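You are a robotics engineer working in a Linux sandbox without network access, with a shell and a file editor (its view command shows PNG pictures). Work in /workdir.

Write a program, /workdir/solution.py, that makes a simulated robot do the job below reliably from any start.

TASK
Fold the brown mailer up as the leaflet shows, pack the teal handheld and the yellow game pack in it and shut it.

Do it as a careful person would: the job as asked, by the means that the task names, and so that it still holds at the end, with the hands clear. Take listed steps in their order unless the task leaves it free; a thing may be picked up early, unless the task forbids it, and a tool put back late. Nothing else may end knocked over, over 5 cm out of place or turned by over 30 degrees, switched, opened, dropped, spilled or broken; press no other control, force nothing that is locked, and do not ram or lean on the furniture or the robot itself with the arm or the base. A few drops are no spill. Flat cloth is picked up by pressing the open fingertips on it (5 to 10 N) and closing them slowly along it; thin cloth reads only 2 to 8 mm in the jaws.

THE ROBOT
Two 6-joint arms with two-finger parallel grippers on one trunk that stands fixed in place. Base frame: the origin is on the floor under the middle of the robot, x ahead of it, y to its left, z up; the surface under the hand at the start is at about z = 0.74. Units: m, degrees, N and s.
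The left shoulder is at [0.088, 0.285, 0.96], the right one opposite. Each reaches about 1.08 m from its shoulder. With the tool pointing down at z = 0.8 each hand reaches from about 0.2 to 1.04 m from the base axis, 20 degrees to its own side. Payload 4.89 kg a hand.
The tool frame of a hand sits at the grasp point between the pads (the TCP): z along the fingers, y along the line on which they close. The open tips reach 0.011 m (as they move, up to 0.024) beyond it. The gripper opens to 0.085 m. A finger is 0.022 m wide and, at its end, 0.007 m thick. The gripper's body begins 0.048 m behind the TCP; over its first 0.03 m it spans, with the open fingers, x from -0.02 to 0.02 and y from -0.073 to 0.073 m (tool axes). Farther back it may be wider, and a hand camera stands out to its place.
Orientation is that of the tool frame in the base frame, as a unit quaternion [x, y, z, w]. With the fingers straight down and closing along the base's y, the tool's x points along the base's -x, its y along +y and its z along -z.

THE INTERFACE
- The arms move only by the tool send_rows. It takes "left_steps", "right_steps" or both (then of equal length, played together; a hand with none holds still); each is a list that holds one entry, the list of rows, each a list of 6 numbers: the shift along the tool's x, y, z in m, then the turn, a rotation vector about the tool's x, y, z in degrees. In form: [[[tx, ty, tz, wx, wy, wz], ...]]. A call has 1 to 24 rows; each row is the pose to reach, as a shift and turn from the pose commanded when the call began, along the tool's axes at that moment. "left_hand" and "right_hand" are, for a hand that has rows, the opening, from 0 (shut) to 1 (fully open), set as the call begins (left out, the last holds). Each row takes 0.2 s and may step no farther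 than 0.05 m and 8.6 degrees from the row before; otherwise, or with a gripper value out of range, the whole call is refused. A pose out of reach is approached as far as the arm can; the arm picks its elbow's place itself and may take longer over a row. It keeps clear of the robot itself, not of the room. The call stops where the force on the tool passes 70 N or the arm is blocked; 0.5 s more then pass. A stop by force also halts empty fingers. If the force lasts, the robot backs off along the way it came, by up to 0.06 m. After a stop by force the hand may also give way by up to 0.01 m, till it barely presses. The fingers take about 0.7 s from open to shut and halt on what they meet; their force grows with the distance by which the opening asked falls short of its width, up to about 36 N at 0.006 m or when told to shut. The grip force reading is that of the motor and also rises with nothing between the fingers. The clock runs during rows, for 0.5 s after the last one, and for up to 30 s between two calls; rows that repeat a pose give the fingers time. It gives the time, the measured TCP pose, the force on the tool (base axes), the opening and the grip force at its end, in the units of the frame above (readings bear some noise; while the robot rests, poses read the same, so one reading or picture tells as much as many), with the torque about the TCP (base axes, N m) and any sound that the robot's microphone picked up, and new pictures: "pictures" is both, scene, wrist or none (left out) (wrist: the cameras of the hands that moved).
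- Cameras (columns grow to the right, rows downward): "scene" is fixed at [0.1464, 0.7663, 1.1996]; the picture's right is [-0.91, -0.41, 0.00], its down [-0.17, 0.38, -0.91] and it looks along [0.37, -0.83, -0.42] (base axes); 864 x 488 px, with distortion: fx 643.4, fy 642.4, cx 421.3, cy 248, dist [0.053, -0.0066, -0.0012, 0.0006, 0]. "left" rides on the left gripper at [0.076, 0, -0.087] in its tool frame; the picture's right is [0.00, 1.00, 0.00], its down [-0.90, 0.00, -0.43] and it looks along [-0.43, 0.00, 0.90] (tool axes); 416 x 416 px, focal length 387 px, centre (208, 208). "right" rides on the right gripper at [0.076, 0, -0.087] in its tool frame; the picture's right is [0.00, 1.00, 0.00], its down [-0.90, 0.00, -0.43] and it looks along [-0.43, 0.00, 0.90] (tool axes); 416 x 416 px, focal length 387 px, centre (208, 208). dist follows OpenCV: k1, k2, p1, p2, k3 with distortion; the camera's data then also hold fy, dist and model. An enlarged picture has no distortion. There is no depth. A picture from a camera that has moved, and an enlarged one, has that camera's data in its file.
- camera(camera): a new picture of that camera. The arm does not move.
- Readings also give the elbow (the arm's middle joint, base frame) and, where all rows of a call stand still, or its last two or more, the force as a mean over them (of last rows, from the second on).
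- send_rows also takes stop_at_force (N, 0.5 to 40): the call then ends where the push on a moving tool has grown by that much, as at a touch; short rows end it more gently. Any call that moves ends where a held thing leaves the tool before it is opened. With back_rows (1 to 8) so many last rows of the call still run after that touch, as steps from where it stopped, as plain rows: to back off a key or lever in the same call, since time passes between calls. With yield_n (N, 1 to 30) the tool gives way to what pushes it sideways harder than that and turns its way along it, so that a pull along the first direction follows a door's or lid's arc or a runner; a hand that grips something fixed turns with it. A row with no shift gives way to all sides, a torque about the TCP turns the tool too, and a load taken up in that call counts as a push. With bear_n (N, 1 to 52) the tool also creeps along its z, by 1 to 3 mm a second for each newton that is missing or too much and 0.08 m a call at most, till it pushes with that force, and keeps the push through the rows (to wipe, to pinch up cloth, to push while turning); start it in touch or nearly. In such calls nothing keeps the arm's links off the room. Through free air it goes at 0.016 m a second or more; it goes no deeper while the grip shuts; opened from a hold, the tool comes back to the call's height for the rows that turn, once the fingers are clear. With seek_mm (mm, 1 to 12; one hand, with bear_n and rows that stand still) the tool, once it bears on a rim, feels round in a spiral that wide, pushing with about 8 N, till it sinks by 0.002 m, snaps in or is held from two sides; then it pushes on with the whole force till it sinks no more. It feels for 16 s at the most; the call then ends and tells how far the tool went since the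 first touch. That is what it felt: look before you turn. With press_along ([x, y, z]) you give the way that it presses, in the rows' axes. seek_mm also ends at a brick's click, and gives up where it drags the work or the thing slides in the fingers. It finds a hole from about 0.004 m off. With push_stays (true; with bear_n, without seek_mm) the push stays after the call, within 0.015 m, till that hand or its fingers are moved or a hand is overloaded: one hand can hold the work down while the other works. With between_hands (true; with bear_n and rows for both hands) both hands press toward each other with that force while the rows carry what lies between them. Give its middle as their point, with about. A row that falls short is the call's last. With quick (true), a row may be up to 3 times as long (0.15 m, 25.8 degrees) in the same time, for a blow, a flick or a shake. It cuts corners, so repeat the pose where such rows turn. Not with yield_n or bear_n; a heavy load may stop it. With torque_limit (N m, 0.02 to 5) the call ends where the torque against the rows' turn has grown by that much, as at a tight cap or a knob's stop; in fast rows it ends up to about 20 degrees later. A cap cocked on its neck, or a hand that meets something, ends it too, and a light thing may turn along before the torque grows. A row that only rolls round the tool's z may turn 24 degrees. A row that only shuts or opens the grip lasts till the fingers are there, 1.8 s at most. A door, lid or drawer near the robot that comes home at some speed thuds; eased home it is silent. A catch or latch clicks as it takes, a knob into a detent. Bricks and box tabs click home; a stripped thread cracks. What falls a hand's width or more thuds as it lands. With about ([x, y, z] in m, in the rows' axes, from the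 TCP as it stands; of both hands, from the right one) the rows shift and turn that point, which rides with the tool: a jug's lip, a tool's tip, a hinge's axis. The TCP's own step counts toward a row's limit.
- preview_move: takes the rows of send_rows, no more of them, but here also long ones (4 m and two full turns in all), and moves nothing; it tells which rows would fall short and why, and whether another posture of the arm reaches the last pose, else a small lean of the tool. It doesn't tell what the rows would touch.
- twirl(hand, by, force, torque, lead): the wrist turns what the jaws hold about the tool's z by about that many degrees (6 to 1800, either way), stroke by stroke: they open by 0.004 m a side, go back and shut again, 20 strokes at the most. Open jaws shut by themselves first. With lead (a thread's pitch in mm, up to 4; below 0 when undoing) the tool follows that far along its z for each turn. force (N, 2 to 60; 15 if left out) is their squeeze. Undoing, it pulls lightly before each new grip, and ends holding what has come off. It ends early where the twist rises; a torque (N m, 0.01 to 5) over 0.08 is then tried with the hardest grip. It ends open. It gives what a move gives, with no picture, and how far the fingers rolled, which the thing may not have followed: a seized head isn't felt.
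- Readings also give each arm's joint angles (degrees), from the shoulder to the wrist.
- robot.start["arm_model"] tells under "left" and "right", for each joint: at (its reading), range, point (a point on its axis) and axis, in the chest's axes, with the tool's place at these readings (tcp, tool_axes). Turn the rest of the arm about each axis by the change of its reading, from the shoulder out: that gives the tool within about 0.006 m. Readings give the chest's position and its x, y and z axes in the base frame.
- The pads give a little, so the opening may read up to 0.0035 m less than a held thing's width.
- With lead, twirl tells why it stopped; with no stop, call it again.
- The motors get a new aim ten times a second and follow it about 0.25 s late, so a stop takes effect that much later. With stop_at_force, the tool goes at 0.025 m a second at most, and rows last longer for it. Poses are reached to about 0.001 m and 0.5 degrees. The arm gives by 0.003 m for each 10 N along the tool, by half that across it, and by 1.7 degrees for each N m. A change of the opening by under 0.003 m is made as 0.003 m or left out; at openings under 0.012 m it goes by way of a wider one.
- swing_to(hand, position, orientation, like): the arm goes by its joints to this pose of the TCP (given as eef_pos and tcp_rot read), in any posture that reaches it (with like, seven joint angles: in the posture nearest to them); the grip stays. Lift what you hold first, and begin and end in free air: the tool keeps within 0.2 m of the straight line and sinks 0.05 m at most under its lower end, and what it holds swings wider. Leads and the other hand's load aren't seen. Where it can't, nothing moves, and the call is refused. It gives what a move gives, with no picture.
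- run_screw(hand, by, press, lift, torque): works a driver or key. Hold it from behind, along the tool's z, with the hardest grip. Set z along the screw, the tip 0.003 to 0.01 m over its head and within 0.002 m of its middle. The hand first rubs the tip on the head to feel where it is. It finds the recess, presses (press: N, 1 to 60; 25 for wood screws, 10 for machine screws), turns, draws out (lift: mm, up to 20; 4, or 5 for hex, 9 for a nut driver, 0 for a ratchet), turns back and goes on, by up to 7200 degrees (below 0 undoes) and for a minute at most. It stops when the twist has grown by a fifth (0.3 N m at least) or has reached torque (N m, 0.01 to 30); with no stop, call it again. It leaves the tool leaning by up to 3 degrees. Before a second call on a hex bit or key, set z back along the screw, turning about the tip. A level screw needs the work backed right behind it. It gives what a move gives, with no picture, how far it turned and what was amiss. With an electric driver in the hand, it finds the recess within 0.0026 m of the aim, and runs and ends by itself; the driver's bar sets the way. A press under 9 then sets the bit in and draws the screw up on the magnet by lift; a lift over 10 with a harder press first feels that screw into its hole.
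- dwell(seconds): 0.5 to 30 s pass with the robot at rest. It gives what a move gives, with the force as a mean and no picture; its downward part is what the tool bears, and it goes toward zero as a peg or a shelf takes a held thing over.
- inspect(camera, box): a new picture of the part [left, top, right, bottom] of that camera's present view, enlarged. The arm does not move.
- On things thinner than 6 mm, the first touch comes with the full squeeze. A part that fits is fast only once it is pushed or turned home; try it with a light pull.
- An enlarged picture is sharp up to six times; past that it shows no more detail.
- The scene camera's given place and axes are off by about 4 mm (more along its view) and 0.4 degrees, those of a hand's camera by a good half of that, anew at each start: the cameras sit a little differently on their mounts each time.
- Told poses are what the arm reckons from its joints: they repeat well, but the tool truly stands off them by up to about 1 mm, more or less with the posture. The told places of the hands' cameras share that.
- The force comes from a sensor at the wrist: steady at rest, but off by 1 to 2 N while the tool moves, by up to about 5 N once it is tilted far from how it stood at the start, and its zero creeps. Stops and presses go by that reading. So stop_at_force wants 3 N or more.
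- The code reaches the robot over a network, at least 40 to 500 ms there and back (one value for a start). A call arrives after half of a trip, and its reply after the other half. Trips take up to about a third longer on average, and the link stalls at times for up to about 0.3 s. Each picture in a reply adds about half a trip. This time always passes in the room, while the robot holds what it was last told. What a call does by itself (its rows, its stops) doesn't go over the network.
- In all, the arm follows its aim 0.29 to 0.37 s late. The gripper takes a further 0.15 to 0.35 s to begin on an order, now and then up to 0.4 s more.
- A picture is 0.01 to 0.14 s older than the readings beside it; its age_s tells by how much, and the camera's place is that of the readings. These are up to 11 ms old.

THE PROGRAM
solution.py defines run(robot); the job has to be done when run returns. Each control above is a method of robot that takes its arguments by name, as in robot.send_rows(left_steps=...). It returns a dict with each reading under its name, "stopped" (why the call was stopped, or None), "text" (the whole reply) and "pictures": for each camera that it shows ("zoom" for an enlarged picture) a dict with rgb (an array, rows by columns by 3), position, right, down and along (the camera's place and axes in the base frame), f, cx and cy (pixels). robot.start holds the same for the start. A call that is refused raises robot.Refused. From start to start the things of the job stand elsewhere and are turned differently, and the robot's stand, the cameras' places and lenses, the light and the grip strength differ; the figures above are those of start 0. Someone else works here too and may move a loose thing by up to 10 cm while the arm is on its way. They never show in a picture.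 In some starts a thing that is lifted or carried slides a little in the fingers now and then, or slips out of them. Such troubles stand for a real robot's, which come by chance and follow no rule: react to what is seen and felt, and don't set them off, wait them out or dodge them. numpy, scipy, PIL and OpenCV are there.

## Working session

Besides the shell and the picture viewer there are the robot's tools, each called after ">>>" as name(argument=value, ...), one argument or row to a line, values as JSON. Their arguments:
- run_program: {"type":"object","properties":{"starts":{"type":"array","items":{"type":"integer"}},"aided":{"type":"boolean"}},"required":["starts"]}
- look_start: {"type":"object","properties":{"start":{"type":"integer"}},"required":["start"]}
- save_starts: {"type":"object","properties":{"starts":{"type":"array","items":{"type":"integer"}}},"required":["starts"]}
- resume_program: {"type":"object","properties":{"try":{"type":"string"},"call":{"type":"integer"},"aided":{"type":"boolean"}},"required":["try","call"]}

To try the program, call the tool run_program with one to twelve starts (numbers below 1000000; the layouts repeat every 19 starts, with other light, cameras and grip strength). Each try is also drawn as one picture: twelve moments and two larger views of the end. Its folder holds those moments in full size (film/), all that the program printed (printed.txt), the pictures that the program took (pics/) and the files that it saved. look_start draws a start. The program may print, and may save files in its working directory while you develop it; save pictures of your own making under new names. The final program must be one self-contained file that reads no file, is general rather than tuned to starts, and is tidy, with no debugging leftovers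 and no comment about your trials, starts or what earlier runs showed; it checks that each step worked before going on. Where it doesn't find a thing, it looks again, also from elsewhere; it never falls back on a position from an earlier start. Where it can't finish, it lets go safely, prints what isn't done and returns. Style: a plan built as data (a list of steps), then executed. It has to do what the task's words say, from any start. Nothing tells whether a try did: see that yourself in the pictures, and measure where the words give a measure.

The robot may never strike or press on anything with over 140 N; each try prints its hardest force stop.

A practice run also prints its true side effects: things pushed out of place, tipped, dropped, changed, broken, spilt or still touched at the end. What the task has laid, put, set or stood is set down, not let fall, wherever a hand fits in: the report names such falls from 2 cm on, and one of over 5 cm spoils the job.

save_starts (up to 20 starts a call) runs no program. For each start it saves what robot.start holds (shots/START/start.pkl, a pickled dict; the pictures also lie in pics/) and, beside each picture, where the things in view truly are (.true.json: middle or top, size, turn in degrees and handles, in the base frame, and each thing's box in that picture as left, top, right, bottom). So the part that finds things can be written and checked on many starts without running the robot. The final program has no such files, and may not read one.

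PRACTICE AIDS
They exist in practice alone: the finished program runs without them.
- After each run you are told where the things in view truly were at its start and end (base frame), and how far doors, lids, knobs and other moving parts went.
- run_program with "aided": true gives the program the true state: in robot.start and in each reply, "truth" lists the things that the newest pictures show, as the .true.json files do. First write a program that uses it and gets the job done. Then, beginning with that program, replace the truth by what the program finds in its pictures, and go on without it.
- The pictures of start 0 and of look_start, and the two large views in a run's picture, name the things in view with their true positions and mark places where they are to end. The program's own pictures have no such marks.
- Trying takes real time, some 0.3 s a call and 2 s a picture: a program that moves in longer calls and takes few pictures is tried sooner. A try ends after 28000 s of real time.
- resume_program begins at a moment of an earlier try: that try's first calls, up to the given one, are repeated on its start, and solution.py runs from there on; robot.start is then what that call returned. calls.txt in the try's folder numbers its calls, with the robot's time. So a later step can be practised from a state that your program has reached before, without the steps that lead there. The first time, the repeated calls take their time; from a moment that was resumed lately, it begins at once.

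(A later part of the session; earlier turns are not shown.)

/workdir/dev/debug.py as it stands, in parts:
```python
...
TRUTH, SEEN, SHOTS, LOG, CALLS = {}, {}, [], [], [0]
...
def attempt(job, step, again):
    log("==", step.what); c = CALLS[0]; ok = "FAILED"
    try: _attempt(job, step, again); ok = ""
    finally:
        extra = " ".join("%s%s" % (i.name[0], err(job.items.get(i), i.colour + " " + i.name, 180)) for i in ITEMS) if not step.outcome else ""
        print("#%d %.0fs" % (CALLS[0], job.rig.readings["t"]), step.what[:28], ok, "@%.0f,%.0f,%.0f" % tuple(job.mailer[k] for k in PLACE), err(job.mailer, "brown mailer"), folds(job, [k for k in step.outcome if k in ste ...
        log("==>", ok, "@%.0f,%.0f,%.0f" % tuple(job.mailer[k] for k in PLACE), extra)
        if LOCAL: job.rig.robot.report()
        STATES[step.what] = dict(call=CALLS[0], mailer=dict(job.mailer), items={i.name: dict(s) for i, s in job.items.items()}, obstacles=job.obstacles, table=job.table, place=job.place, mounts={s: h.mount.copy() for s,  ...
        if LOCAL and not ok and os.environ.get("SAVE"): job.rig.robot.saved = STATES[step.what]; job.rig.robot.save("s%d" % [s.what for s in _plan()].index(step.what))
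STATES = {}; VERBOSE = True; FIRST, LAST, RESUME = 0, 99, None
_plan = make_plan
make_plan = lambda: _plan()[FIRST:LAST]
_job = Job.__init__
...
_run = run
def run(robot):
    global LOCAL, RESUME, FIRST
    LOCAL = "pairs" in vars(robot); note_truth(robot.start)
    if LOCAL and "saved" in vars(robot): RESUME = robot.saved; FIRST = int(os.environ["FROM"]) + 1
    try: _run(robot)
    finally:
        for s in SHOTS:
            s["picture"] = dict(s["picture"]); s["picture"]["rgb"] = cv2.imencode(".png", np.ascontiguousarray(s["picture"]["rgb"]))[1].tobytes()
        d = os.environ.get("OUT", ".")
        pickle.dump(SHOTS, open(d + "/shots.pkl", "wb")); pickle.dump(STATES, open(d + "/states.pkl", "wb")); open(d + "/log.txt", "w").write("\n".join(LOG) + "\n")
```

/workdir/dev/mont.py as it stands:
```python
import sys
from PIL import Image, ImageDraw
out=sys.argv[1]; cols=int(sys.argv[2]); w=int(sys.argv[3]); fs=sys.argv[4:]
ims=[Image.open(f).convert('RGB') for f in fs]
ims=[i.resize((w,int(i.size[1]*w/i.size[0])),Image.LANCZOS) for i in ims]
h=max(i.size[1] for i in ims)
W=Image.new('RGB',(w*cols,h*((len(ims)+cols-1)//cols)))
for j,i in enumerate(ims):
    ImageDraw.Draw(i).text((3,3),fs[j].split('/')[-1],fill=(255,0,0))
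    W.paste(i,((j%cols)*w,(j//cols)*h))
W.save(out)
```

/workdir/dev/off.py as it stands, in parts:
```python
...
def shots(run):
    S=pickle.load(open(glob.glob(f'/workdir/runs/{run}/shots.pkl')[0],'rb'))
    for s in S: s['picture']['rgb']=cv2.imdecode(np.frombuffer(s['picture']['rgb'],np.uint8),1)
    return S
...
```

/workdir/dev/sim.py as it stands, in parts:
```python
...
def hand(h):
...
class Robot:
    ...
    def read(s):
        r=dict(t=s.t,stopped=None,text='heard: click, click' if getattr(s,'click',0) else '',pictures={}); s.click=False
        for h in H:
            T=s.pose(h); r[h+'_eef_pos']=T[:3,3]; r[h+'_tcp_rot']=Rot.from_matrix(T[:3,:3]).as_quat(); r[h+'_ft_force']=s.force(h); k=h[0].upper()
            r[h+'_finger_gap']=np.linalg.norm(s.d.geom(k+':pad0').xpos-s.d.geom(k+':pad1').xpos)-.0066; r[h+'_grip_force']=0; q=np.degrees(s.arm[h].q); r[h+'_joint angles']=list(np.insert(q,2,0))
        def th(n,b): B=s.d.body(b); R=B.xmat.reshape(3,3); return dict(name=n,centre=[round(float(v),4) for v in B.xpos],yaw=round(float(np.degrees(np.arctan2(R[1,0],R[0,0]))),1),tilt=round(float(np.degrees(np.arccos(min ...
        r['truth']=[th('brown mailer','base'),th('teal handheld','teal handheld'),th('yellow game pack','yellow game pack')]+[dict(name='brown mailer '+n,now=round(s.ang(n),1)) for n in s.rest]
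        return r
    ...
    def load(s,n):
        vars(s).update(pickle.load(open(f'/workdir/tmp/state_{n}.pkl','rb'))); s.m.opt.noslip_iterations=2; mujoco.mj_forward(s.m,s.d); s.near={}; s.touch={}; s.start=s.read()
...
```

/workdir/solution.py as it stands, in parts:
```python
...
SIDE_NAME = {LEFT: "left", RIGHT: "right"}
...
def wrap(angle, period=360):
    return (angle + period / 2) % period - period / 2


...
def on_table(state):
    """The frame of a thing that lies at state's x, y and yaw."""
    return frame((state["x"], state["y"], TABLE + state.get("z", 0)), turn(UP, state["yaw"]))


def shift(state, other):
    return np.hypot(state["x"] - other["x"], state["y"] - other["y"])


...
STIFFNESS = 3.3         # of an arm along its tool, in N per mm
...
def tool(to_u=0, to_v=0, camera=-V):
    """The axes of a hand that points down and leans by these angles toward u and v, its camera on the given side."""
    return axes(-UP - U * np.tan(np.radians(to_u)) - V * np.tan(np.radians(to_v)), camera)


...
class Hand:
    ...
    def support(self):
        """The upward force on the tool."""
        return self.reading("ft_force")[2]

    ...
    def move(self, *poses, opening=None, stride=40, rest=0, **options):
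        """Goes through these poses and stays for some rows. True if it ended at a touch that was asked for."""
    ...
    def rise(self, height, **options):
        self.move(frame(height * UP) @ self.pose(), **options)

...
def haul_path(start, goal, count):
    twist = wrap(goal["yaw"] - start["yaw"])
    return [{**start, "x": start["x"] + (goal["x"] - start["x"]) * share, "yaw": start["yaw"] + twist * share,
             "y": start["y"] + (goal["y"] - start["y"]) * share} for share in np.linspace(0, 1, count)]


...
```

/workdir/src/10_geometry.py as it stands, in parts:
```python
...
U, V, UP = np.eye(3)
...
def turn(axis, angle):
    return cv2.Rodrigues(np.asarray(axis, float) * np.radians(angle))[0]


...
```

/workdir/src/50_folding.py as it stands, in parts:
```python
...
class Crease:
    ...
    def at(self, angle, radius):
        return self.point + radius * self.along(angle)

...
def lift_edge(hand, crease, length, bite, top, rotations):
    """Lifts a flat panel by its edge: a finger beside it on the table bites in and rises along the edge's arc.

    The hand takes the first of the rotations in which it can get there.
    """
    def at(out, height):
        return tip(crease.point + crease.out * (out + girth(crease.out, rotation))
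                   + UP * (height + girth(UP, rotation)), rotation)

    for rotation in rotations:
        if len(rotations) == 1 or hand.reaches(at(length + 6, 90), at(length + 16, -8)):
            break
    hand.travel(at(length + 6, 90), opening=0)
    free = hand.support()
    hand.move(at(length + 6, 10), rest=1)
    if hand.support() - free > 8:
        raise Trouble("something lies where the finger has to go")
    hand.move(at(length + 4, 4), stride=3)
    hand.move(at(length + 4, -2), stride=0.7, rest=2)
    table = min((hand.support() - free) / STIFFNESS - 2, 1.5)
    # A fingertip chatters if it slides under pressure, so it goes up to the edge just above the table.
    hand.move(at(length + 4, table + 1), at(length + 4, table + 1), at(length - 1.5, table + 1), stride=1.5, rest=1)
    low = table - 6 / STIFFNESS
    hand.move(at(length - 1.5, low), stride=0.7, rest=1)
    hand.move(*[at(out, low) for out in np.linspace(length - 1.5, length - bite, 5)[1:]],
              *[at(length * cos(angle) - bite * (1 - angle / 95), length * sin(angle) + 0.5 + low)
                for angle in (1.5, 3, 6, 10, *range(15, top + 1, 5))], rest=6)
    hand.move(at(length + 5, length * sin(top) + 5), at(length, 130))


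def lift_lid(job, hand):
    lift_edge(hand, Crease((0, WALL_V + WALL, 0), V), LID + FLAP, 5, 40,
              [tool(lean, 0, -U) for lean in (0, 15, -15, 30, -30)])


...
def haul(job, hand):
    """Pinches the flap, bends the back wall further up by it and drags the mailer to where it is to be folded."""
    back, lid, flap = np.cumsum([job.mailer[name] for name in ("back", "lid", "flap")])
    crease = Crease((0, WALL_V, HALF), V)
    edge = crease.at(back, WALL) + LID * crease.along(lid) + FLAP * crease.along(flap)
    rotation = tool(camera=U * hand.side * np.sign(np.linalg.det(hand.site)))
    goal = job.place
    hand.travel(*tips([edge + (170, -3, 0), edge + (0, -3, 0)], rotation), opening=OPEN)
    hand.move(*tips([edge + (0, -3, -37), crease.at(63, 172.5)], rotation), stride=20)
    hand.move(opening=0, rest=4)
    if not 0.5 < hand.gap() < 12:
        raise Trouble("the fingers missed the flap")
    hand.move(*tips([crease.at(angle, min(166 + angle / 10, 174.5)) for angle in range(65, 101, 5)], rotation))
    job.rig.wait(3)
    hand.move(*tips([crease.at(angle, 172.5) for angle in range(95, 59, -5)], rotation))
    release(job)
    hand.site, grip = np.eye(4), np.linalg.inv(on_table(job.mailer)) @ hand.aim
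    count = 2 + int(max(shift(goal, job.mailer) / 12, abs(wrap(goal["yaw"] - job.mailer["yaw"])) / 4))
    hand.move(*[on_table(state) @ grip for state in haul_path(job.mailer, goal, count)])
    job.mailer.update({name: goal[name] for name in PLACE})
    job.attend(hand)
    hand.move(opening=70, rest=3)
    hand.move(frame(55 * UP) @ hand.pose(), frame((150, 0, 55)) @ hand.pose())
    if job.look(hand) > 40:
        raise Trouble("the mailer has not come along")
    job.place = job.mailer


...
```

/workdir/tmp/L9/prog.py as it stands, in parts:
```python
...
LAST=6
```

```bash
cd /workdir && grep -n -A36 "== lift the lid" runs/060_start34/log.txt | cut -c1-200 | head -48; ls runs/060_start34/film; python3 dev/mont.py tmp/v.png 2 800 runs/060_start34/film/0{0,2,3,4}_*.png; head -12 runs/060_start34/printed.txt | cut -c1-200
```

```text
11:== lift the lid's edge
12-  #14 21s r 8 tip [ 60.2 -24.3 140.9] F [-0.6 -1.5  1.3] g0.0 other 1
13-  look 7 l x1 moved 0.6 err (1.7 -0.7 -0.4) lid=-1/-0 flap=-1/? back=1/-0 front=0/0
14-  #16 24s r 8 tip [ -1.  -27.7   8.2] F [-0.3 -1.1  1.4] g0.0 other 1
15-  #17 26s r 6 tip [ -0.9 -27.7   4.4] F [-0.5 -6.7 41.5] g0.0 other 1
16-  look 8 l x1 moved 0.3 err (1.6 -0.5 -0.4) lid=-2/-0 flap=-1/? back=1/-0 front=0/0
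17-  #19 preview every row is in reach
18-  #20 31s l 21 tip [  1.  287.9  88.6] F [-0.1 -0.2  0.6] g0.0 other 41
19-  #21 33s l 3 tip [ -1.9 288.4  15.7] F [ 1.6 -7.2 13.6] g0.0 other 41
20-==> FAILED @356,-89,278 
21-  #22 34s l 1 tip [ -1.  288.6  17.4] F [ 0.6 -4.1  5. ] g0.0 other 41
22-  #23 36s l 3 tip [ -1.2 288.7  17.6] F [0.3 0.2 0.5] g20.0 other 42
23-  #24 preview every row is in reach
24-  #25 38s l 4 tip [ -0.7 289.2  86.5] F [0.2 0.2 0.1] g20.0 other 42
25-  #26 preview every row is in reach
26-  #27 40s l 6 tip [200.2 289.9  85.2] F [-0.   0.8  0.2] g20.0 other 42
27-  #28 45s l 21 tip [ 267.   27. 1035.] F [0.3 0.  1. ] g85.3 other 41
28-  #29 46s r 1 tip [ -1.1 -27.5   5.3] F [-1.3 -2.   4.8] g0.0 other 1
29-  #30 48s r 5 tip [ 60.1 -22.5 123.8] F [-1.1 -1.2  1.1] g0.0 other 1
30-  #31 50s r 8 tip [ 267. -206. 1019.] F [-1.2  0.6  0.1] g84.8 other 1
31:== lift the lid's edge
32-  look 9 l x1 moved 0.7 err (1.7 -1.1 -0.4) lid=-1/-0 flap=-1/-0 back=1/0 front=0/0
33-  #33 53s r 8 tip [ 60.4 -23.3 140.6] F [-0.8 -1.1  1.3] g0.0 other 0
34-  look 10 l x1 moved 0.2 err (1.8 -1.1 -0.4) lid=-1/-0 flap=-1/-0 back=1/0 front=0/0
35-  #35 56s r 8 tip [ -0.6 -27.9   8.6] F [-0.1 -1.1  1.4] g0.0 other 0
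36-  #36 58s r 6 tip [ -0.4 -27.6   4.4] F [-0.6 -6.7 38.6] g0.0 other 1
37-  look 11 l x1 moved 0.5 err (1.8 -0.7 -0.4) lid=-1/-0 flap=-1/-0 back=1/0 front=0/0
38-  #38 preview every row is in reach
39-  #39 63s l 21 tip [  0.1 288.4  89.1] F [-0.3  0.1  0.4] g0.0 other 38
40-  #40 65s l 3 tip [ -0.4 288.9  10.2] F [0. 0. 1.] g0.0 other 39
41-  #41 66s l 3 tip [ -0.4 287.    4.7] F [ 0.  -0.1  1.4] g0.0 other 38
42-  #42 69s l 11 tip [ -0.4 286.9   0.9] F [ 0.2 -3.2  7.3] g0.0 other 38
43-  #43 72s l 9 tip [ -0.5 282.    1.4] F [-0.2  2.5  0.5] g0.0 other 38
44-  #44 74s l 6 tip [ -0.3 282.    0.7] F [1.  4.1 3.3] g0.0 other 39
45-  #45 78s l 20 tip [ -0.3 244.3 105.3] F [-1.2  7.3  4.2] g0.0 other 39
46-  #46 80s l 3 tip [  0.2 282.9 129.9] F [-0.4  0.5  0. ] g0.0 other 39
47-  #47 preview every row is in reach
48-  #48 82s l 5 tip [199.7 283.2 129.9] F [0.5 0.6 0.2] g0.0 other 38
49-  #49 87s l 21 tip [ 266.   28. 1036.] F [0.8 0.3 0.7] g84.8 other 39
50-  look 12 l x1 moved 0.7 err (1.8 -0.1 -0.3) lid=10/10 flap=-0/1 back=1/-0 front=0/0
51-==>  @356,-89,278 
52-== raise the back wall
53-  #51 93s l 22 tip [120.8 245.  100.9] F [0.1 0.2 1.5] g0.0 other 39
54-  #52 94s l 3 tip [104.5 245.6  11.8] F [0.6 0.9 0.9] g0.0 other 39
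55-  #53 96s l 4 tip [ 73.3 245.1  10.8] F [2.3 1.1 1.4] g0.0 other 39
56-  #54 100s l 14 tip [ 72.1  55.7 168.9] F [1.5 2.1 2.1] g0.0 other 38
57-  #55 104s r 0 tip [ -0.3 -27.2   4.4] F [-0.9 -5.1 38.4] g0.0 other 2
58-  #56 107s l 12 tip [199.4 149.9 169.2] F [-0.2  0.4  0.7] g0.0 other 38
00_0s.png
01_21s.png
02_41s.png
03_65s.png
04_93s.png
05_123s.png
06_149s.png
07_189s.png
08_237s.png
09_296s.png
10_347s.png
11_432s.png
#21 33s lift the lid's edge FAILED @356,-89,278 (1.6 -0.5 -0.4) lid=-2/-0 
Trying to lift the lid's edge: something lies where the finger has to go
#158 324s lift the right side's edge FAILED @406,-32,-89 (0.9 0.7 -0.3) ri=-1/0 
Trying to lift the right side's edge: the crease 'right inner' rests at only -1 degrees
#177 359s lift the right side's edge FAILED @406,-33,-89 (1.0 0.4 -0.4) ri=-1/0 
Trying to lift the right side's edge: the crease 'right inner' rests at only -1 degrees
#196 394s lift the right side's edge FAILED @407,-33,-89 (0.7 0.2 0.5) ri=-1/0 
Trying to lift the right side's edge: the crease 'right inner' rests at only -1 degrees
#215 427s lift the right side's edge FAILED @407,-33,-90 (1.0 -0.3 0.4) ri=-0/0 
Trying to lift the right side's edge: the crease 'right inner' rests at only -0 degrees
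Not done: lift the right side's edge; roll the right side wall in and lock it; fold the left back ear in; fold the left front ear in; lift the left side's edge; roll the left side wall in and lock it;
```

View /workdir/tmp/v.png

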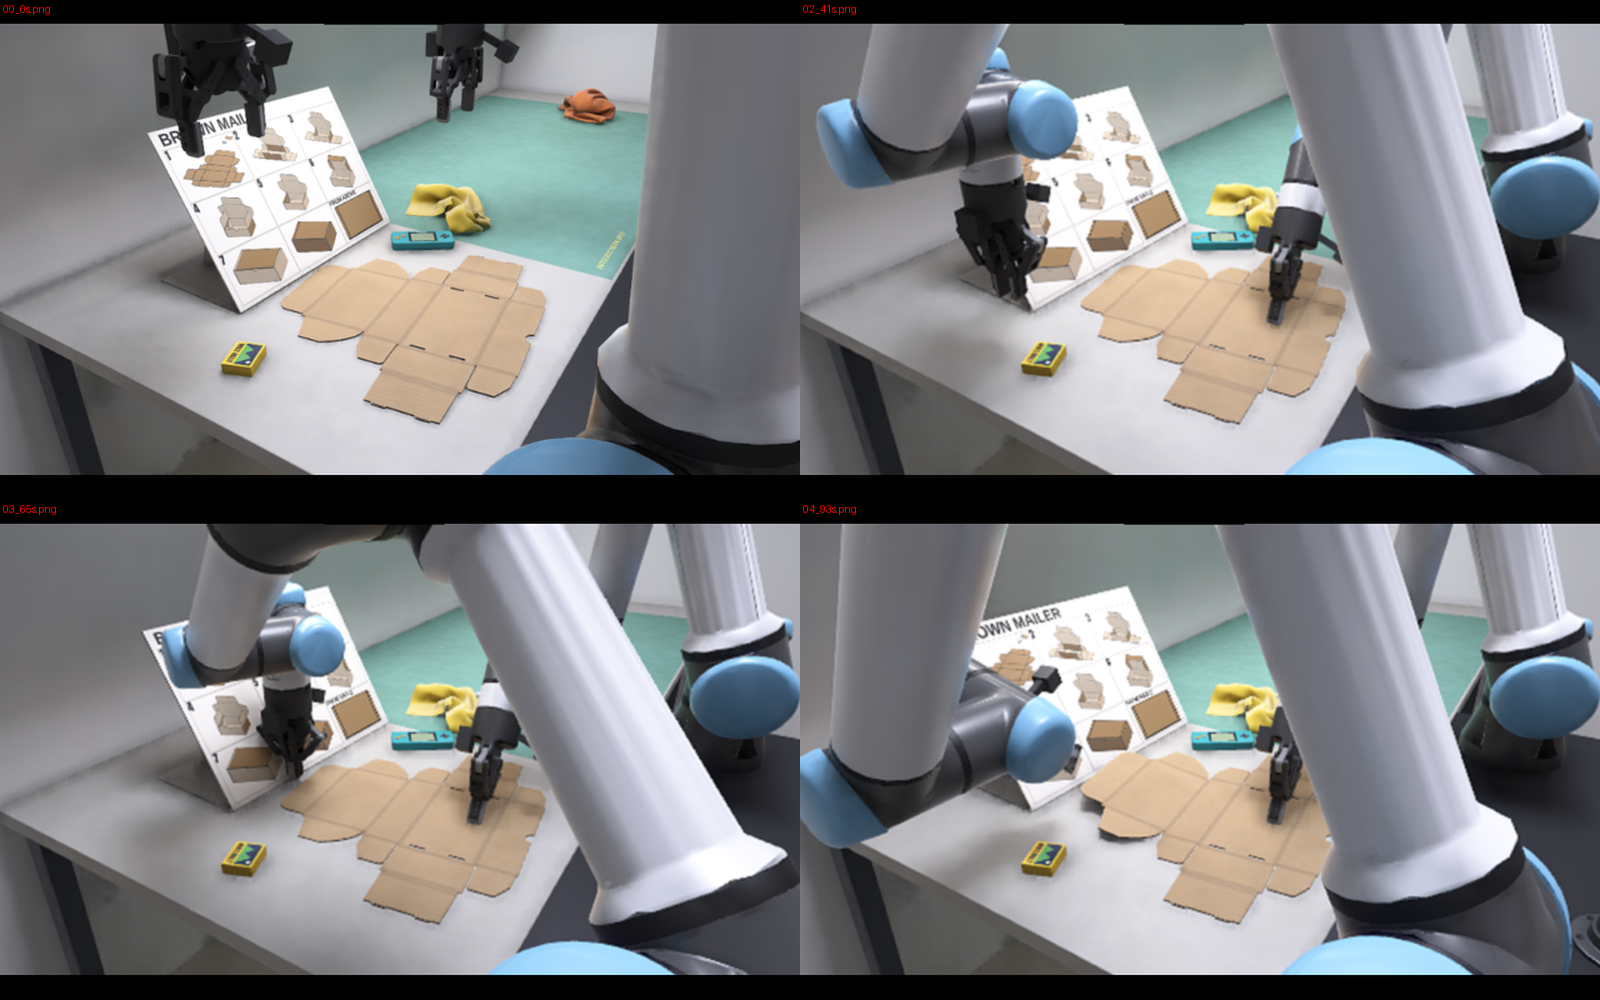

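```bash
cd /workdir && python3 - <<'E'
import pickle,glob,json
for r in ['060_start34']:
    S=pickle.load(open(f'runs/{r}/shots.pkl','rb'))
    last=None
    for i,s in enumerate(S):
        t={k:v for k,v in s['truth'].items() if 'leaf' in k or 'instr' in k}
        if t!=last: print(i,s['call'],t); last=t
    print(S[5]['truth'].keys())
E
ls shots; cat dev/places.py | head -40
```

```text
0 1 {'mailer leaflet': {'centre': [0.737, -0.139, 0.873], 'yaw': -92.0, 'tilt': 0}}
9 32 {'mailer leaflet': {'centre': [0.746, -0.14, 0.873], 'yaw': -93.0, 'tilt': 0}}
12 50 {'mailer leaflet': {'centre': [0.747, -0.14, 0.873], 'yaw': -93.0, 'tilt': 0}}
dict_keys(['brown mailer', 'teal handheld', 'brown mailer inside', 'yellow game pack', 'brown mailer right inner wall', 'brown mailer right back ear', 'brown mailer right wall top', 'brown mailer right outer wall', 'brown mailer right lid wing', 'yellow cloth', 'brown mailer right front ear', 'brown mailer left lid wing', 'brown mailer back wall', 'mailer leaflet', 'brown mailer lid', 'brown mailer left back ear', 'brown mailer left wall top', 'brown mailer left outer wall', 'brown mailer left inner wall', 'brown mailer left front ear', 'brown mailer front wall'])
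0
1
10
11
12
13
14
15
16
17
18
2
3
4
5
6
7
8
9
"""planner on all layouts, from true states with a synthetic leaflet foot and cloth"""
import sys,time; sys.path.insert(0,'/workdir/dev'); from reach import *; from layouts import truth
import types
for n in range(19):
    T=truth(n); s=lambda k:dict(x=T[k]['centre'][0]*1e3,y=T[k]['centre'][1]*1e3,yaw=T[k]['yaw'])
    e={0:(880,14,-83),2:(917,-31,-102),7:(846,-86,-86),10:(943,35,-85),11:(870,-101,-100),13:(792,46,-84)}.get(n); L=s('mailer leaflet') if e is None else dict(zip('x y yaw'.split(),e))
    ob=carry(on_table(L),[(u,v,0) for u in range(-210,211,8) for v in range(-93,100,16)])[:,:2]
    if 'yellow cloth' in T: c=np.array(T['yellow cloth']['centre'][:2])*1e3; ob=np.vstack([ob,[c+(a,b) for a in range(-70,90,10) for b in range(-100,70,10)]])
    job=types.SimpleNamespace(mailer={**MAILER.flat,**s('brown mailer')},items={HANDHELD:s('teal handheld'),GAME_PACK:s('yellow game pack')},obstacles=ob)
    so=np.vstack(MAILER.solids(job.mailer)+[i.solids(v)[0] for i,v in job.items.items()]); job.table=so[:,0].min(),so[:,1].max()
    t=time.time(); job.place=choose_place(job); t=time.time()-t; o=''
    for it in in_the_way(job,job.place):
        t2=time.time(); sp=choose_spot(job,it); o+=' | %s room %.0f: %.0f,%.0f -> %.0f,%.0f (%.1fs)'%(it.name,room(job,job.place,rim(it,job.items[it])),job.items[it]['x'],job.items[it]['y'],sp['x'],sp['y'],time.time()-t2); job.items[it]=sp
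    print(n,'%.0f,%.0f,%.0f'%tuple(job.mailer[k] for k in PLACE),'->',job.place['x'],job.place['y'],'table %.0f %.0f'%job.table,'behind %.0f'%clearance(job.place,ob,[(180,0,0)]),'%.1fs'%t,o)
```

```bash
cd /workdir && cat > tmp/a.py <<'E'
import sys; sys.path.insert(0,'dev')
from off import *
for d in sorted(glob.glob('runs/05[246]_*')+glob.glob('runs/060_*')):
    try: S=pickle.load(open(d+'/states.pkl','rb'))['find the blank and the things to pack']
    except Exception as e: continue
    m=S['mailer']; ob=S['obstacles']; uv=(ob-(m['x'],m['y']))@turn(UP,m['yaw'])[:2,:2]
    o=[]
    for u0 in (-90,-45,0,45,90):
        k=(abs(uv[:,0]-u0)<25)&(uv[:,1]>200); o.append('%4.0f'%uv[k,1].min() if k.any() else '   -')
    print(d, int(d.split('start')[1])%19,'%.0f,%.0f,%.0f'%(m['x'],m['y'],m['yaw']),*o)
E
python3 tmp/a.py; sed -n 1,60p dev/reach.py
```

```text
runs/052_start0 0 431,77,265  328  332  356  356  371
runs/052_start17 17 314,-7,267  307  308  310  312  307
runs/052_start2 2 507,-121,131    -    -    -    -    -
runs/054_start21 2 509,-120,131    -    -    -    -    -
runs/054_start22 3 401,20,254    -    -    -    -    -
runs/054_start27 8 336,-40,306    -    -    -    -  435
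runs/054_start28 9 319,64,290    -  452  428  404  398
runs/054_start31 12 448,26,298    -  544  360  316  287
runs/054_start36 17 313,-6,267  307  308  310  306  307
runs/056_start20 1 389,-4,269  344  345    -  340  341
runs/056_start21 2 509,-120,131    -    -    -    -    -
runs/056_start24 5 369,16,259  270  303  305  322  339
runs/056_start25 6 383,50,289  355  339  331  326  389
runs/056_start26 7 385,2,263  340  358  359  365  378
runs/056_start27 8 336,-40,306    -    -    -    -  435
runs/056_start29 10 481,12,282  382  375    -    -  352
runs/056_start30 11 475,-56,254    -  303  307  313  321
runs/060_start32 13 354,41,259    -  351  344  362  377
runs/060_start33 14 327,-35,264  353    -  356  358  362
runs/060_start34 15 355,-89,278  304  300  295    -  273
runs/060_start35 16 389,13,248  353  354  354  358  391
runs/060_start37 18 352,-87,274    -    -    -    -  386
runs/060_start40 2 509,-120,131    -    -    -    -    -
"""max elbow angle per move for mailer places; usage: reach.py X Y [X Y ...]"""
import sys,pickle,glob,numpy as np
sys.path.insert(0,'/workdir/dev'); import sim
ns={}; exec(''.join(open(f).read() for f in sorted(glob.glob('/workdir/src/*.py'))),ns); globals().update({k:v for k,v in ns.items() if k!='__name__'})
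st=pickle.load(open('/workdir/shots/4/start.pkl','rb')); REC=pickle.load(open('/workdir/tmp/rec.pkl','rb'))
def elbow(T,side):
    # distance from the shoulder to the first wrist joint (UR5e geometry), as an elbow angle
    z=T[:3,2]; wc=T[:3,3]-z*242; d=wc[:2]-np.array([60,-420*side]); r=np.hypot(*d)
    if r<136: return 180
    a=np.arctan2(d[1],d[0])-side*np.arcsin(133.3/r); n=np.array([-np.sin(a),np.cos(a),0]); f=np.array([np.cos(a),np.sin(a),0])
    w=np.cross(n,z); w/=np.linalg.norm(w); w*=np.sign(w@f) if abs(w@f)>1e-3 else 1
    p=wc-w*99.7-n*side*133.3-np.array([60,-420*side,960]); D=np.linalg.norm(p)
    return 180-np.degrees(np.arccos(np.clip((425**2+392.2**2-D**2)/(2*425*392.2),-1,1)))
if __name__=='__main__':
  P=np.array(sys.argv[1:],float).reshape(-1,2); out={}
  for r in REC:
    if r['fn'] in('stand','hover_over','pick_up') or r['step'].startswith(('find',"lift the lid","raise","bring")): continue
    m=r['mailer']
    for i,(X,Y) in enumerate(P):
        M=frame((X-m['x'],Y-m['y'],0)); e=max(elbow(M@T,r['side']) for T in r['rows']); k=(r['step'][:26],r['side'],r['code'])
        out.setdefault(k,np.zeros(len(P)))[i]=max(out.get(k,np.zeros(len(P)))[i],e)
  print(P.astype(int).tolist())
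  for k,v in out.items():
    if v.max()>154: print(v.round().astype(int),*k)
```

```bash
cd /workdir && cp -r src src_bak_0540 && python3 - <<'E'
p='src/50_folding.py'; s=open(p).read()
old=s[s.index("    # A fingertip chatters if it slides"):s.index("    low = table - 6 / STIFFNESS")]
new='''    # A fingertip chatters if it slides under pressure, and rides up onto the card if it is too high.
    for depth in (-0.5, 0.7, 1.8):
        hand.move(at(length + 4, table + 1), at(length + 4, table - depth), stride=0.9)
        hand.move(at(length - 1.5, table - depth), stride=1.5, rest=1)
        if hand.support() - free < STIFFNESS * (0.8 + max(depth, 0)):
            break
'''
s=s.replace(old,new)
s=s.replace("[tool(lean, 0, -U) for lean in (0, 15, -15, 30, -30)]","[tool(lean, -7, -U) for lean in (0, 15, -15, 30, -30)]")
old=s[s.index("    hand.site, grip = np.eye(4), np.linalg.inv"):s.index("    job.mailer.update({name: goal[name]")]
new='''    hand.rise(12)       # else the back wall stands like a prop between hand and table, and jams
    hand.site, grip = np.eye(4), np.linalg.inv(on_table(job.mailer)) @ hand.aim
    count = 2 + int(max(shift(goal, job.mailer) / 12, abs(wrap(goal["yaw"] - job.mailer["yaw"])) / 4))
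    hand.move(*[on_table(state) @ grip for state in haul_path(job.mailer, goal, count)])
    hand.rise(-12, stride=6)
'''
s=s.replace(old,new)
open(p,'w').write(s)
E
cat > dbg.sh <<'E'
#!/bin/bash
# dbg.sh ["extra python"] [run dir, step number to resume after]...: debug build as solution.py
cd /workdir; (cat src/*.py dev/debug.py; echo "$1") > solution.py; shift
if [ -n "$1" ]; then python3 - "$@" <<'P' >> solution.py
import sys,pickle,numpy as np
ns={}; exec(''.join(open(f).read() for f in sorted(__import__('glob').glob('/workdir/src/*.py'))),ns)
def plain(x): return {a:plain(b) for a,b in x.items()} if isinstance(x,dict) else tuple(plain(b) for b in x) if isinstance(x,(tuple,list,np.ndarray)) else x.item() if isinstance(x,np.generic) else x
for run,k in zip(sys.argv[1::2],map(int,sys.argv[2::2])):
    S=pickle.load(open(f'/workdir/runs/{run}/states.pkl','rb'))[ns['make_plan']()[k].what]
    print('RESUMES.append((%d,'%(k+1),plain(S),'))'); print(run,'resume at call',S['call'],file=sys.stderr)
P
fi; python3 -m py_compile solution.py
E
python3 - <<'E'
p='/workdir/dev/debug.py'; s=open(p).read()
s=s.replace("FIRST, LAST, RESUME = 0, 99, None","FIRST, LAST, RESUME, RESUMES, COUNT = 0, 99, None, [], 99")
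s=s.replace("make_plan = lambda: _plan()[FIRST:LAST]","make_plan = lambda: _plan()[FIRST:min(LAST, FIRST + COUNT)]")
s=s.replace("    try: _run(robot)\n","""    if RESUMES:
        FIRST, RESUME = min(RESUMES, key=lambda r: sum(np.linalg.norm(np.array(r[1]["aims"][s])[:3, 3] - 1000 * np.array(robot.start[n + "_eef_pos"])) for s, n in SIDE_NAME.items()) + abs(r[1].get("t", robot.start["t"]) - robot.start["t"])); CALLS[0] = RESUME["call"]
    try: _run(robot)
""")
s=s.replace("STATES[step.what] = dict(call=CALLS[0],","STATES[step.what] = dict(t=job.rig.readings['t'], call=CALLS[0],")
open(p,'w').write(s)
E
./dbg.sh "COUNT=1" 060_start33 10 060_start40 3 060_start34 1
```

```text
060_start33 resume at call 121
060_start40 resume at call 88
060_start34 resume at call 13
```

>>> resume_program(
  try="060_start33",
  call=121,
  aided=true,
)

```text
start 33: the program ran to its end; ended at 301 s after 21 calls; force stops 0; side effects: none; picture: runs/061_start33/film.png
truly, at the start (base frame, m): brown mailer middle [0.326, -0.036, 0.741], turned -95.0 degrees; teal handheld middle [0.498, -0.307, 0.749], turned -24.0 degrees; brown mailer inside top [0.33, -0.036, 0.743], turned -95.0 degrees; yellow game pack middle [0.59, 0.147, 0.748], turned 130.0 degrees; yellow cloth middle [0.54, -0.464, 0.756], its own corners [[0.515, -0.395, 0.741], [0.464, -0.478, 0.741], [0.594, -0.583, 0.741], [0.634, -0.405, 0.741]], 34% lying open; brown mailer left lid wing middle [0.506, 0.054, 0.741], turned to 0.0 degrees (shut 90.0, open 0.0); brown mailer left back ear middle [0.421, 0.073, 0.741], turned to 0.0 degrees (shut 90.0, open 0.0); brown mailer lid middle [0.495, -0.052, 0.741], turned to -0.0 degrees (shut 90.0, open 0.0); brown mailer tuck flap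 middle [0.576, -0.059, 0.741], turned to -0.0 degrees (shut 90.0, open 0.0); brown mailer right lid wing middle [0.487, -0.157, 0.741], turned to 0.0 degrees (shut 90.0, open 0.0); brown mailer left inner wall middle [0.343, 0.154, 0.741], turned to 0.0 degrees (shut 90.0, open 0.0); brown mailer left wall top middle [0.34, 0.122, 0.741], turned to 0.0 degrees (shut 90.0, open 0.0); brown mailer left outer wall middle [0.337, 0.089, 0.741], turned to -0.0 degrees (shut 90.0, open 0.0); brown mailer back wall middle [0.411, -0.044, 0.741], turned to -0.0 degrees (shut 90.0, open 0.0); brown mailer right back ear middle [0.399, -0.161, 0.741], turned to 0.0 degrees (shut 90.0, open 0.0); mailer leaflet middle [0.778, -0.095, 0.873], turned -94.0 degrees
truly, at the end (base frame, m): brown mailer middle [0.406, -0.03, 0.741], turned -90.0 degrees; teal handheld middle [0.498, -0.307, 0.749], turned -24.0 degrees; brown mailer inside top [0.41, -0.03, 0.743], turned -90.0 degrees; yellow game pack middle [0.59, 0.147, 0.748], turned 130.0 degrees; brown mailer left front ear middle [0.335, 0.085, 0.768], turned to -20.0 degrees (shut 90.0, open 0.0); brown mailer left lid wing middle [0.494, 0.076, 0.849], turned to -0.0 degrees (shut 90.0, open 0.0); brown mailer right lid wing middle [0.494, -0.136, 0.849], turned to -0.0 degrees (shut 90.0, open 0.0); brown mailer tuck flap middle [0.53, -0.03, 0.92], turned to 9.0 degrees (shut 90.0, open 0.0); brown mailer right front ear middle [0.369, -0.124, 0.774], turned to 86.3 degrees (shut 90.0, open 0.0); brown mailer front wall middle [0.344, -0.03, 0.77], turned to 79.1 degrees (shut 90.0, open 0.0); brown mailer lid middle [0.494, -0.03, 0.848], turned to -25.3 degrees (shut 90.0, open 0.0); brown mailer left outer wall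 middle [0.406, 0.095, 0.742], turned to 0.1 degrees (shut 90.0, open 0.0); brown mailer left wall top middle [0.405, 0.128, 0.742], turned to -0.0 degrees (shut 90.0, open 0.0); brown mailer right back ear middle [0.44, -0.124, 0.771], turned to 86.0 degrees (shut 90.0, open 0.0); brown mailer left back ear middle [0.475, 0.085, 0.769], turned to -27.1 degrees (shut 90.0, open 0.0); brown mailer left inner wall middle [0.405, 0.16, 0.742], turned to -0.0 degrees (shut 90.0, open 0.0)
truly, parts that move: brown mailer left lid wing turns from 90 (shut) to 0 (open) degrees: 0 at the start, 0 to 0 on the way, -0 at the end; brown mailer left back ear turns from 90 (shut) to 0 (open) degrees: 0 at the start, -55.1 to 0 on the way, -27.1 at the end; brown mailer lid turns from 90 (shut) to 0 (open) degrees: -0 at the start, -53.2 to 34.9 on the way, -25.3 at the end; brown mailer tuck flap turns from 90 (shut) to 0 (open) degrees: -0 at the start, -13.6 to 24 on the way, 9 at the end; brown mailer right lid wing turns from 90 (shut) to 0 (open) degrees: 0 at the start, 0 to 0 on the way, -0 at the end; brown mailer left inner wall turns from 90 (shut) to 0 (open) degrees: 0 at the start, 0 to 0 on the way, -0 at the end; brown mailer left wall top turns from 90 (shut) to 0 (open) degrees: 0 at the start, 0 to 0 on the way, -0 at the end; brown mailer left outer wall turns from 90 (shut) to 0 (open) degrees: -0 at the start, -0 to 0.3 on the way, 0.1 at the end
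#139 296s lift the right side's edge  @406,-30,-90 (0.2 0.2 -0.2) ri=23/24 
The mailer is folded, packed and shut.
```

>>> resume_program(
  try="060_start40",
  call=88,
  aided=true,
)

```text
start 40: the program ran to its end; ended at 455 s after 116 calls; force stops 1, the hardest at 70 N; side effects: none; picture: runs/062_start40/film.png
truly, at the start (base frame, m): brown mailer middle [0.509, -0.121, 0.741], turned 131.0 degrees; teal handheld middle [0.65, -0.34, 0.749], turned 50.0 degrees; brown mailer inside top [0.506, -0.123, 0.743], turned 131.0 degrees; yellow game pack middle [0.494, 0.152, 0.748], turned -14.0 degrees; yellow cloth middle [0.64, -0.513, 0.756], its own corners [[0.615, -0.445, 0.741], [0.564, -0.528, 0.741], [0.694, -0.633, 0.741], [0.734, -0.455, 0.741]], 34% lying open; brown mailer right front ear middle [0.496, 0.024, 0.741], turned to -0.0 degrees (shut 90.0, open 0.0); brown mailer front wall middle [0.573, -0.064, 0.741], turned to 0.0 degrees (shut 90.0, open 0.0); brown mailer right outer wall middle [0.426, -0.026, 0.741], turned to -0.0 degrees (shut 90.0, open 0.0); brown mailer right wall top middle [0.405, -0.001, 0.741], turned to 0.0 degrees (shut 90.0, open 0.0); brown mailer left inner wall middle [0.634, -0.265, 0.741], turned to 0.0 degrees (shut 90.0, open 0.0); brown mailer right inner wall middle [0.384, 0.023, 0.741], turned to 0.0 degrees (shut 90.0, open 0.0); brown mailer left lid wing middle [0.449, -0.313, 0.741], turned to 0.0 degrees (shut 90.0, open 0.0); brown mailer left back ear middle [0.522, -0.265, 0.741], turned to 0.0 degrees (shut 90.0, open 0.0); brown mailer left wall top middle [0.613, -0.24, 0.741], turned to 0.0 degrees (shut 90.0, open 0.0); brown mailer left outer wall middle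 [0.591, -0.215, 0.741], turned to -0.0 degrees (shut 90.0, open 0.0); brown mailer right back ear middle [0.368, -0.087, 0.741], turned to 0.0 degrees (shut 90.0, open 0.0)
truly, at the end (base frame, m): brown mailer middle [0.557, -0.032, 0.741], turned -90.0 degrees; teal handheld middle [0.674, -0.346, 0.749], turned 50.0 degrees; brown mailer inside top [0.561, -0.032, 0.743], turned -90.0 degrees; yellow game pack middle [0.69, 0.165, 0.748], turned -35.0 degrees; brown mailer tuck flap middle [0.673, -0.032, 0.92], turned to -2.4 degrees (shut 90.0, open 0.0); brown mailer left lid wing middle [0.662, 0.074, 0.841], turned to -0.0 degrees (shut 90.0, open 0.0); brown mailer right lid wing middle [0.66, -0.139, 0.841], turned to -0.0 degrees (shut 90.0, open 0.0); brown mailer left front ear middle [0.473, 0.086, 0.742], turned to 0.2 degrees (shut 90.0, open 0.0); brown mailer right front ear middle [0.472, -0.149, 0.742], turned to 1.0 degrees (shut 90.0, open 0.0); brown mailer lid middle [0.661, -0.032, 0.84], turned to 34.2 degrees (shut 90.0, open 0.0); brown mailer left outer wall middle [0.558, 0.094, 0.742], turned to 0.2 degrees (shut 90.0, open 0.0); brown mailer right outer wall middle [0.557, -0.157, 0.742], turned to 0.0 degrees (shut 90.0, open 0.0); brown mailer left wall top middle [0.558, 0.126, 0.742], turned to -0.0 degrees (shut 90.0, open 0.0); brown mailer right wall top middle [0.557, -0.19, 0.742], turned to 0.4 degrees (shut 90.0, open 0.0); brown mailer front wall middle [0.472, -0.031, 0.742], turned to 0.7 degrees (shut 90.0, open 0.0); brown mailer left inner wall middle [0.558, 0.159, 0.742], turned to -0.0 degrees (shut 90.0, open 0.0)
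truly, parts that move: brown mailer right front ear turns from 90 (shut) to 0 (open) degrees: -0 at the start, -0 to 1.3 on the way, 1 at the end; brown mailer front wall turns from 90 (shut) to 0 (open) degrees: 0 at the start, 0 to 0.9 on the way, 0.7 at the end; brown mailer right outer wall turns from 90 (shut) to 0 (open) degrees: -0 at the start, -0 to 0.7 on the way, 0 at the end; brown mailer right wall top turns from 90 (shut) to 0 (open) degrees: 0 at the start, 0 to 0.5 on the way, 0.4 at the end; brown mailer left inner wall turns from 90 (shut) to 0 (open) degrees: 0 at the start, 0 to 0 on the way, -0 at the end; brown mailer right inner wall turns from 90 (shut) to 0 (open) degrees: 0 at the start, 0 to 0 on the way, -0 at the end; brown mailer left lid wing turns from 90 (shut) to 0 (open) degrees: 0 at the start, 0 to 0 on the way, -0 at the end; brown mailer left back ear turns from 90 (shut) to 0 (open) degrees: 0 at the start, 0 to 0 on the way, 0 at the end
#105 234s bring the mailer square befo FAILED @566,-73,-111 (-0.0 1.2 0.1) back=47/47 
Trying to bring the mailer square before the robot: the mailer has not come along
#154 346s bring the mailer square befo FAILED @552,-31,-91 (-0.5 1.7 0.4) back=50/48 
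Trying to bring the mailer square before the robot: the mailer has not come along
#178 398s bring the mailer square befo FAILED @563,-62,-102 (0.1 1.0 -0.2) back=46/48 
Trying to bring the mailer square before the robot: the mailer has not come along
#202 450s bring the mailer square befo FAILED @557,-31,-90 (0.5 1.4 -0.3) back=50/48 
Trying to bring the mailer square before the robot: the mailer has not come along
Not done: bring the mailer square before the robot
```

>>> resume_program(
  try="060_start34",
  call=13,
  aided=true,
)

```text
start 34: the program ran to its end; ended at 103 s after 45 calls; force stops 0; side effects: none; picture: runs/063_start34/film.png
truly, at the start (base frame, m): brown mailer middle [0.354, -0.089, 0.741], turned -82.0 degrees; teal handheld middle [0.531, -0.297, 0.749], turned 35.0 degrees; brown mailer inside top [0.358, -0.089, 0.743], turned -82.0 degrees; yellow game pack middle [0.556, 0.158, 0.748], turned 111.0 degrees; brown mailer right inner wall middle [0.379, -0.278, 0.741], turned to 0.0 degrees (shut 90.0, open 0.0); brown mailer right back ear middle [0.453, -0.194, 0.741], turned to 0.0 degrees (shut 90.0, open 0.0); brown mailer right wall top middle [0.375, -0.246, 0.741], turned to 0.0 degrees (shut 90.0, open 0.0); brown mailer right outer wall middle [0.371, -0.214, 0.741], turned to -0.0 degrees (shut 90.0, open 0.0); brown mailer right lid wing middle [0.538, -0.172, 0.741], turned to 0.0 degrees (shut 90.0, open 0.0); yellow cloth middle [0.54, -0.464, 0.756], its own corners [[0.515, -0.395, 0.741], [0.464, -0.478, 0.741], [0.594, -0.583, 0.741], [0.634, -0.405, 0.741]], 34% lying open; brown mailer right front ear middle [0.286, -0.217, 0.741], turned to -0.0 degrees (shut 90.0, open 0.0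); brown mailer left lid wing middle [0.51, 0.039, 0.741], turned to 0.0 degrees (shut 90.0, open 0.0); brown mailer back wall middle [0.439, -0.078, 0.741], turned to -0.0 degrees (shut 90.0, open 0.0); mailer leaflet middle [0.737, -0.139, 0.873], turned -92.0 degrees; brown mailer lid middle [0.523, -0.067, 0.741], turned to -0.0 degrees (shut 90.0, open 0.0); brown mailer left back ear middle [0.422, 0.038, 0.741], turned to 0.0 degrees (shut 90.0, open 0.0)
truly, at the end (base frame, m): brown mailer middle [0.354, -0.089, 0.742], turned -82.0 degrees; teal handheld middle [0.531, -0.297, 0.749], turned 35.0 degrees; brown mailer inside top [0.358, -0.089, 0.743], turned -82.0 degrees; yellow game pack middle [0.556, 0.158, 0.748], turned 111.0 degrees; brown mailer right front ear middle [0.286, -0.217, 0.742], turned to 0.0 degrees (shut 90.0, open 0.0); brown mailer left front ear middle [0.255, 0.016, 0.742], turned to 0.0 degrees (shut 90.0, open 0.0); brown mailer front wall middle [0.269, -0.101, 0.742], turned to 0.1 degrees (shut 90.0, open 0.0); brown mailer right outer wall middle [0.371, -0.214, 0.742], turned to 0.0 degrees (shut 90.0, open 0.0); brown mailer left outer wall middle [0.338, 0.035, 0.742], turned to 0.0 degrees (shut 90.0, open 0.0); brown mailer right wall top middle [0.375, -0.246, 0.742], turned to -0.0 degrees (shut 90.0, open 0.0); brown mailer left wall top middle [0.333, 0.068, 0.742], turned to -0.0 degrees (shut 90.0, open 0.0); brown mailer left inner wall middle [0.329, 0.1, 0.742], turned to -0.0 degrees (shut 90.0, open 0.0); brown mailer right inner wall middle [0.38, -0.278, 0.742], turned to -0.0 degrees (shut 90.0, open 0.0); brown mailer left back ear middle [0.423, 0.038, 0.742], turned to 0.0 degrees (shut 90.0, open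 0.0); brown mailer right back ear middle [0.454, -0.194, 0.742], turned to 0.0 degrees (shut 90.0, open 0.0); brown mailer back wall middle [0.44, -0.078, 0.742], turned to -0.0 degrees (shut 90.0, open 0.0)
truly, parts that move: brown mailer right inner wall turns from 90 (shut) to 0 (open) degrees: 0 at the start, 0 to 0 on the way, -0 at the end; brown mailer right back ear turns from 90 (shut) to 0 (open) degrees: 0 at the start, 0 to 0 on the way, 0 at the end; brown mailer right wall top turns from 90 (shut) to 0 (open) degrees: 0 at the start, 0 to 0 on the way, -0 at the end; brown mailer right outer wall turns from 90 (shut) to 0 (open) degrees: -0 at the start, -0 to -0 on the way, 0 at the end; brown mailer right lid wing turns from 90 (shut) to 0 (open) degrees: 0 at the start, 0 to 0 on the way, -0 at the end; brown mailer right front ear turns from 90 (shut) to 0 (open) degrees: -0 at the start, -0 to -0 on the way, 0 at the end; brown mailer left lid wing turns from 90 (shut) to 0 (open) degrees: 0 at the start, 0 to 0 on the way, -0 at the end; brown mailer back wall turns from 90 (shut) to 0 (open) degrees: -0 at the start, -0 to 3.2 on the way, -0 at the end
#32 54s lift the lid's edge FAILED @356,-90,278 (2.1 -0.6 -0.4) lid=-2/0 
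Trying to lift the lid's edge: the crease 'lid' rests at only -2 degrees
#55 97s lift the lid's edge  @356,-89,278 (2.1 -0.4 -0.4) lid=8/8 
The mailer is folded, packed and shut.
```

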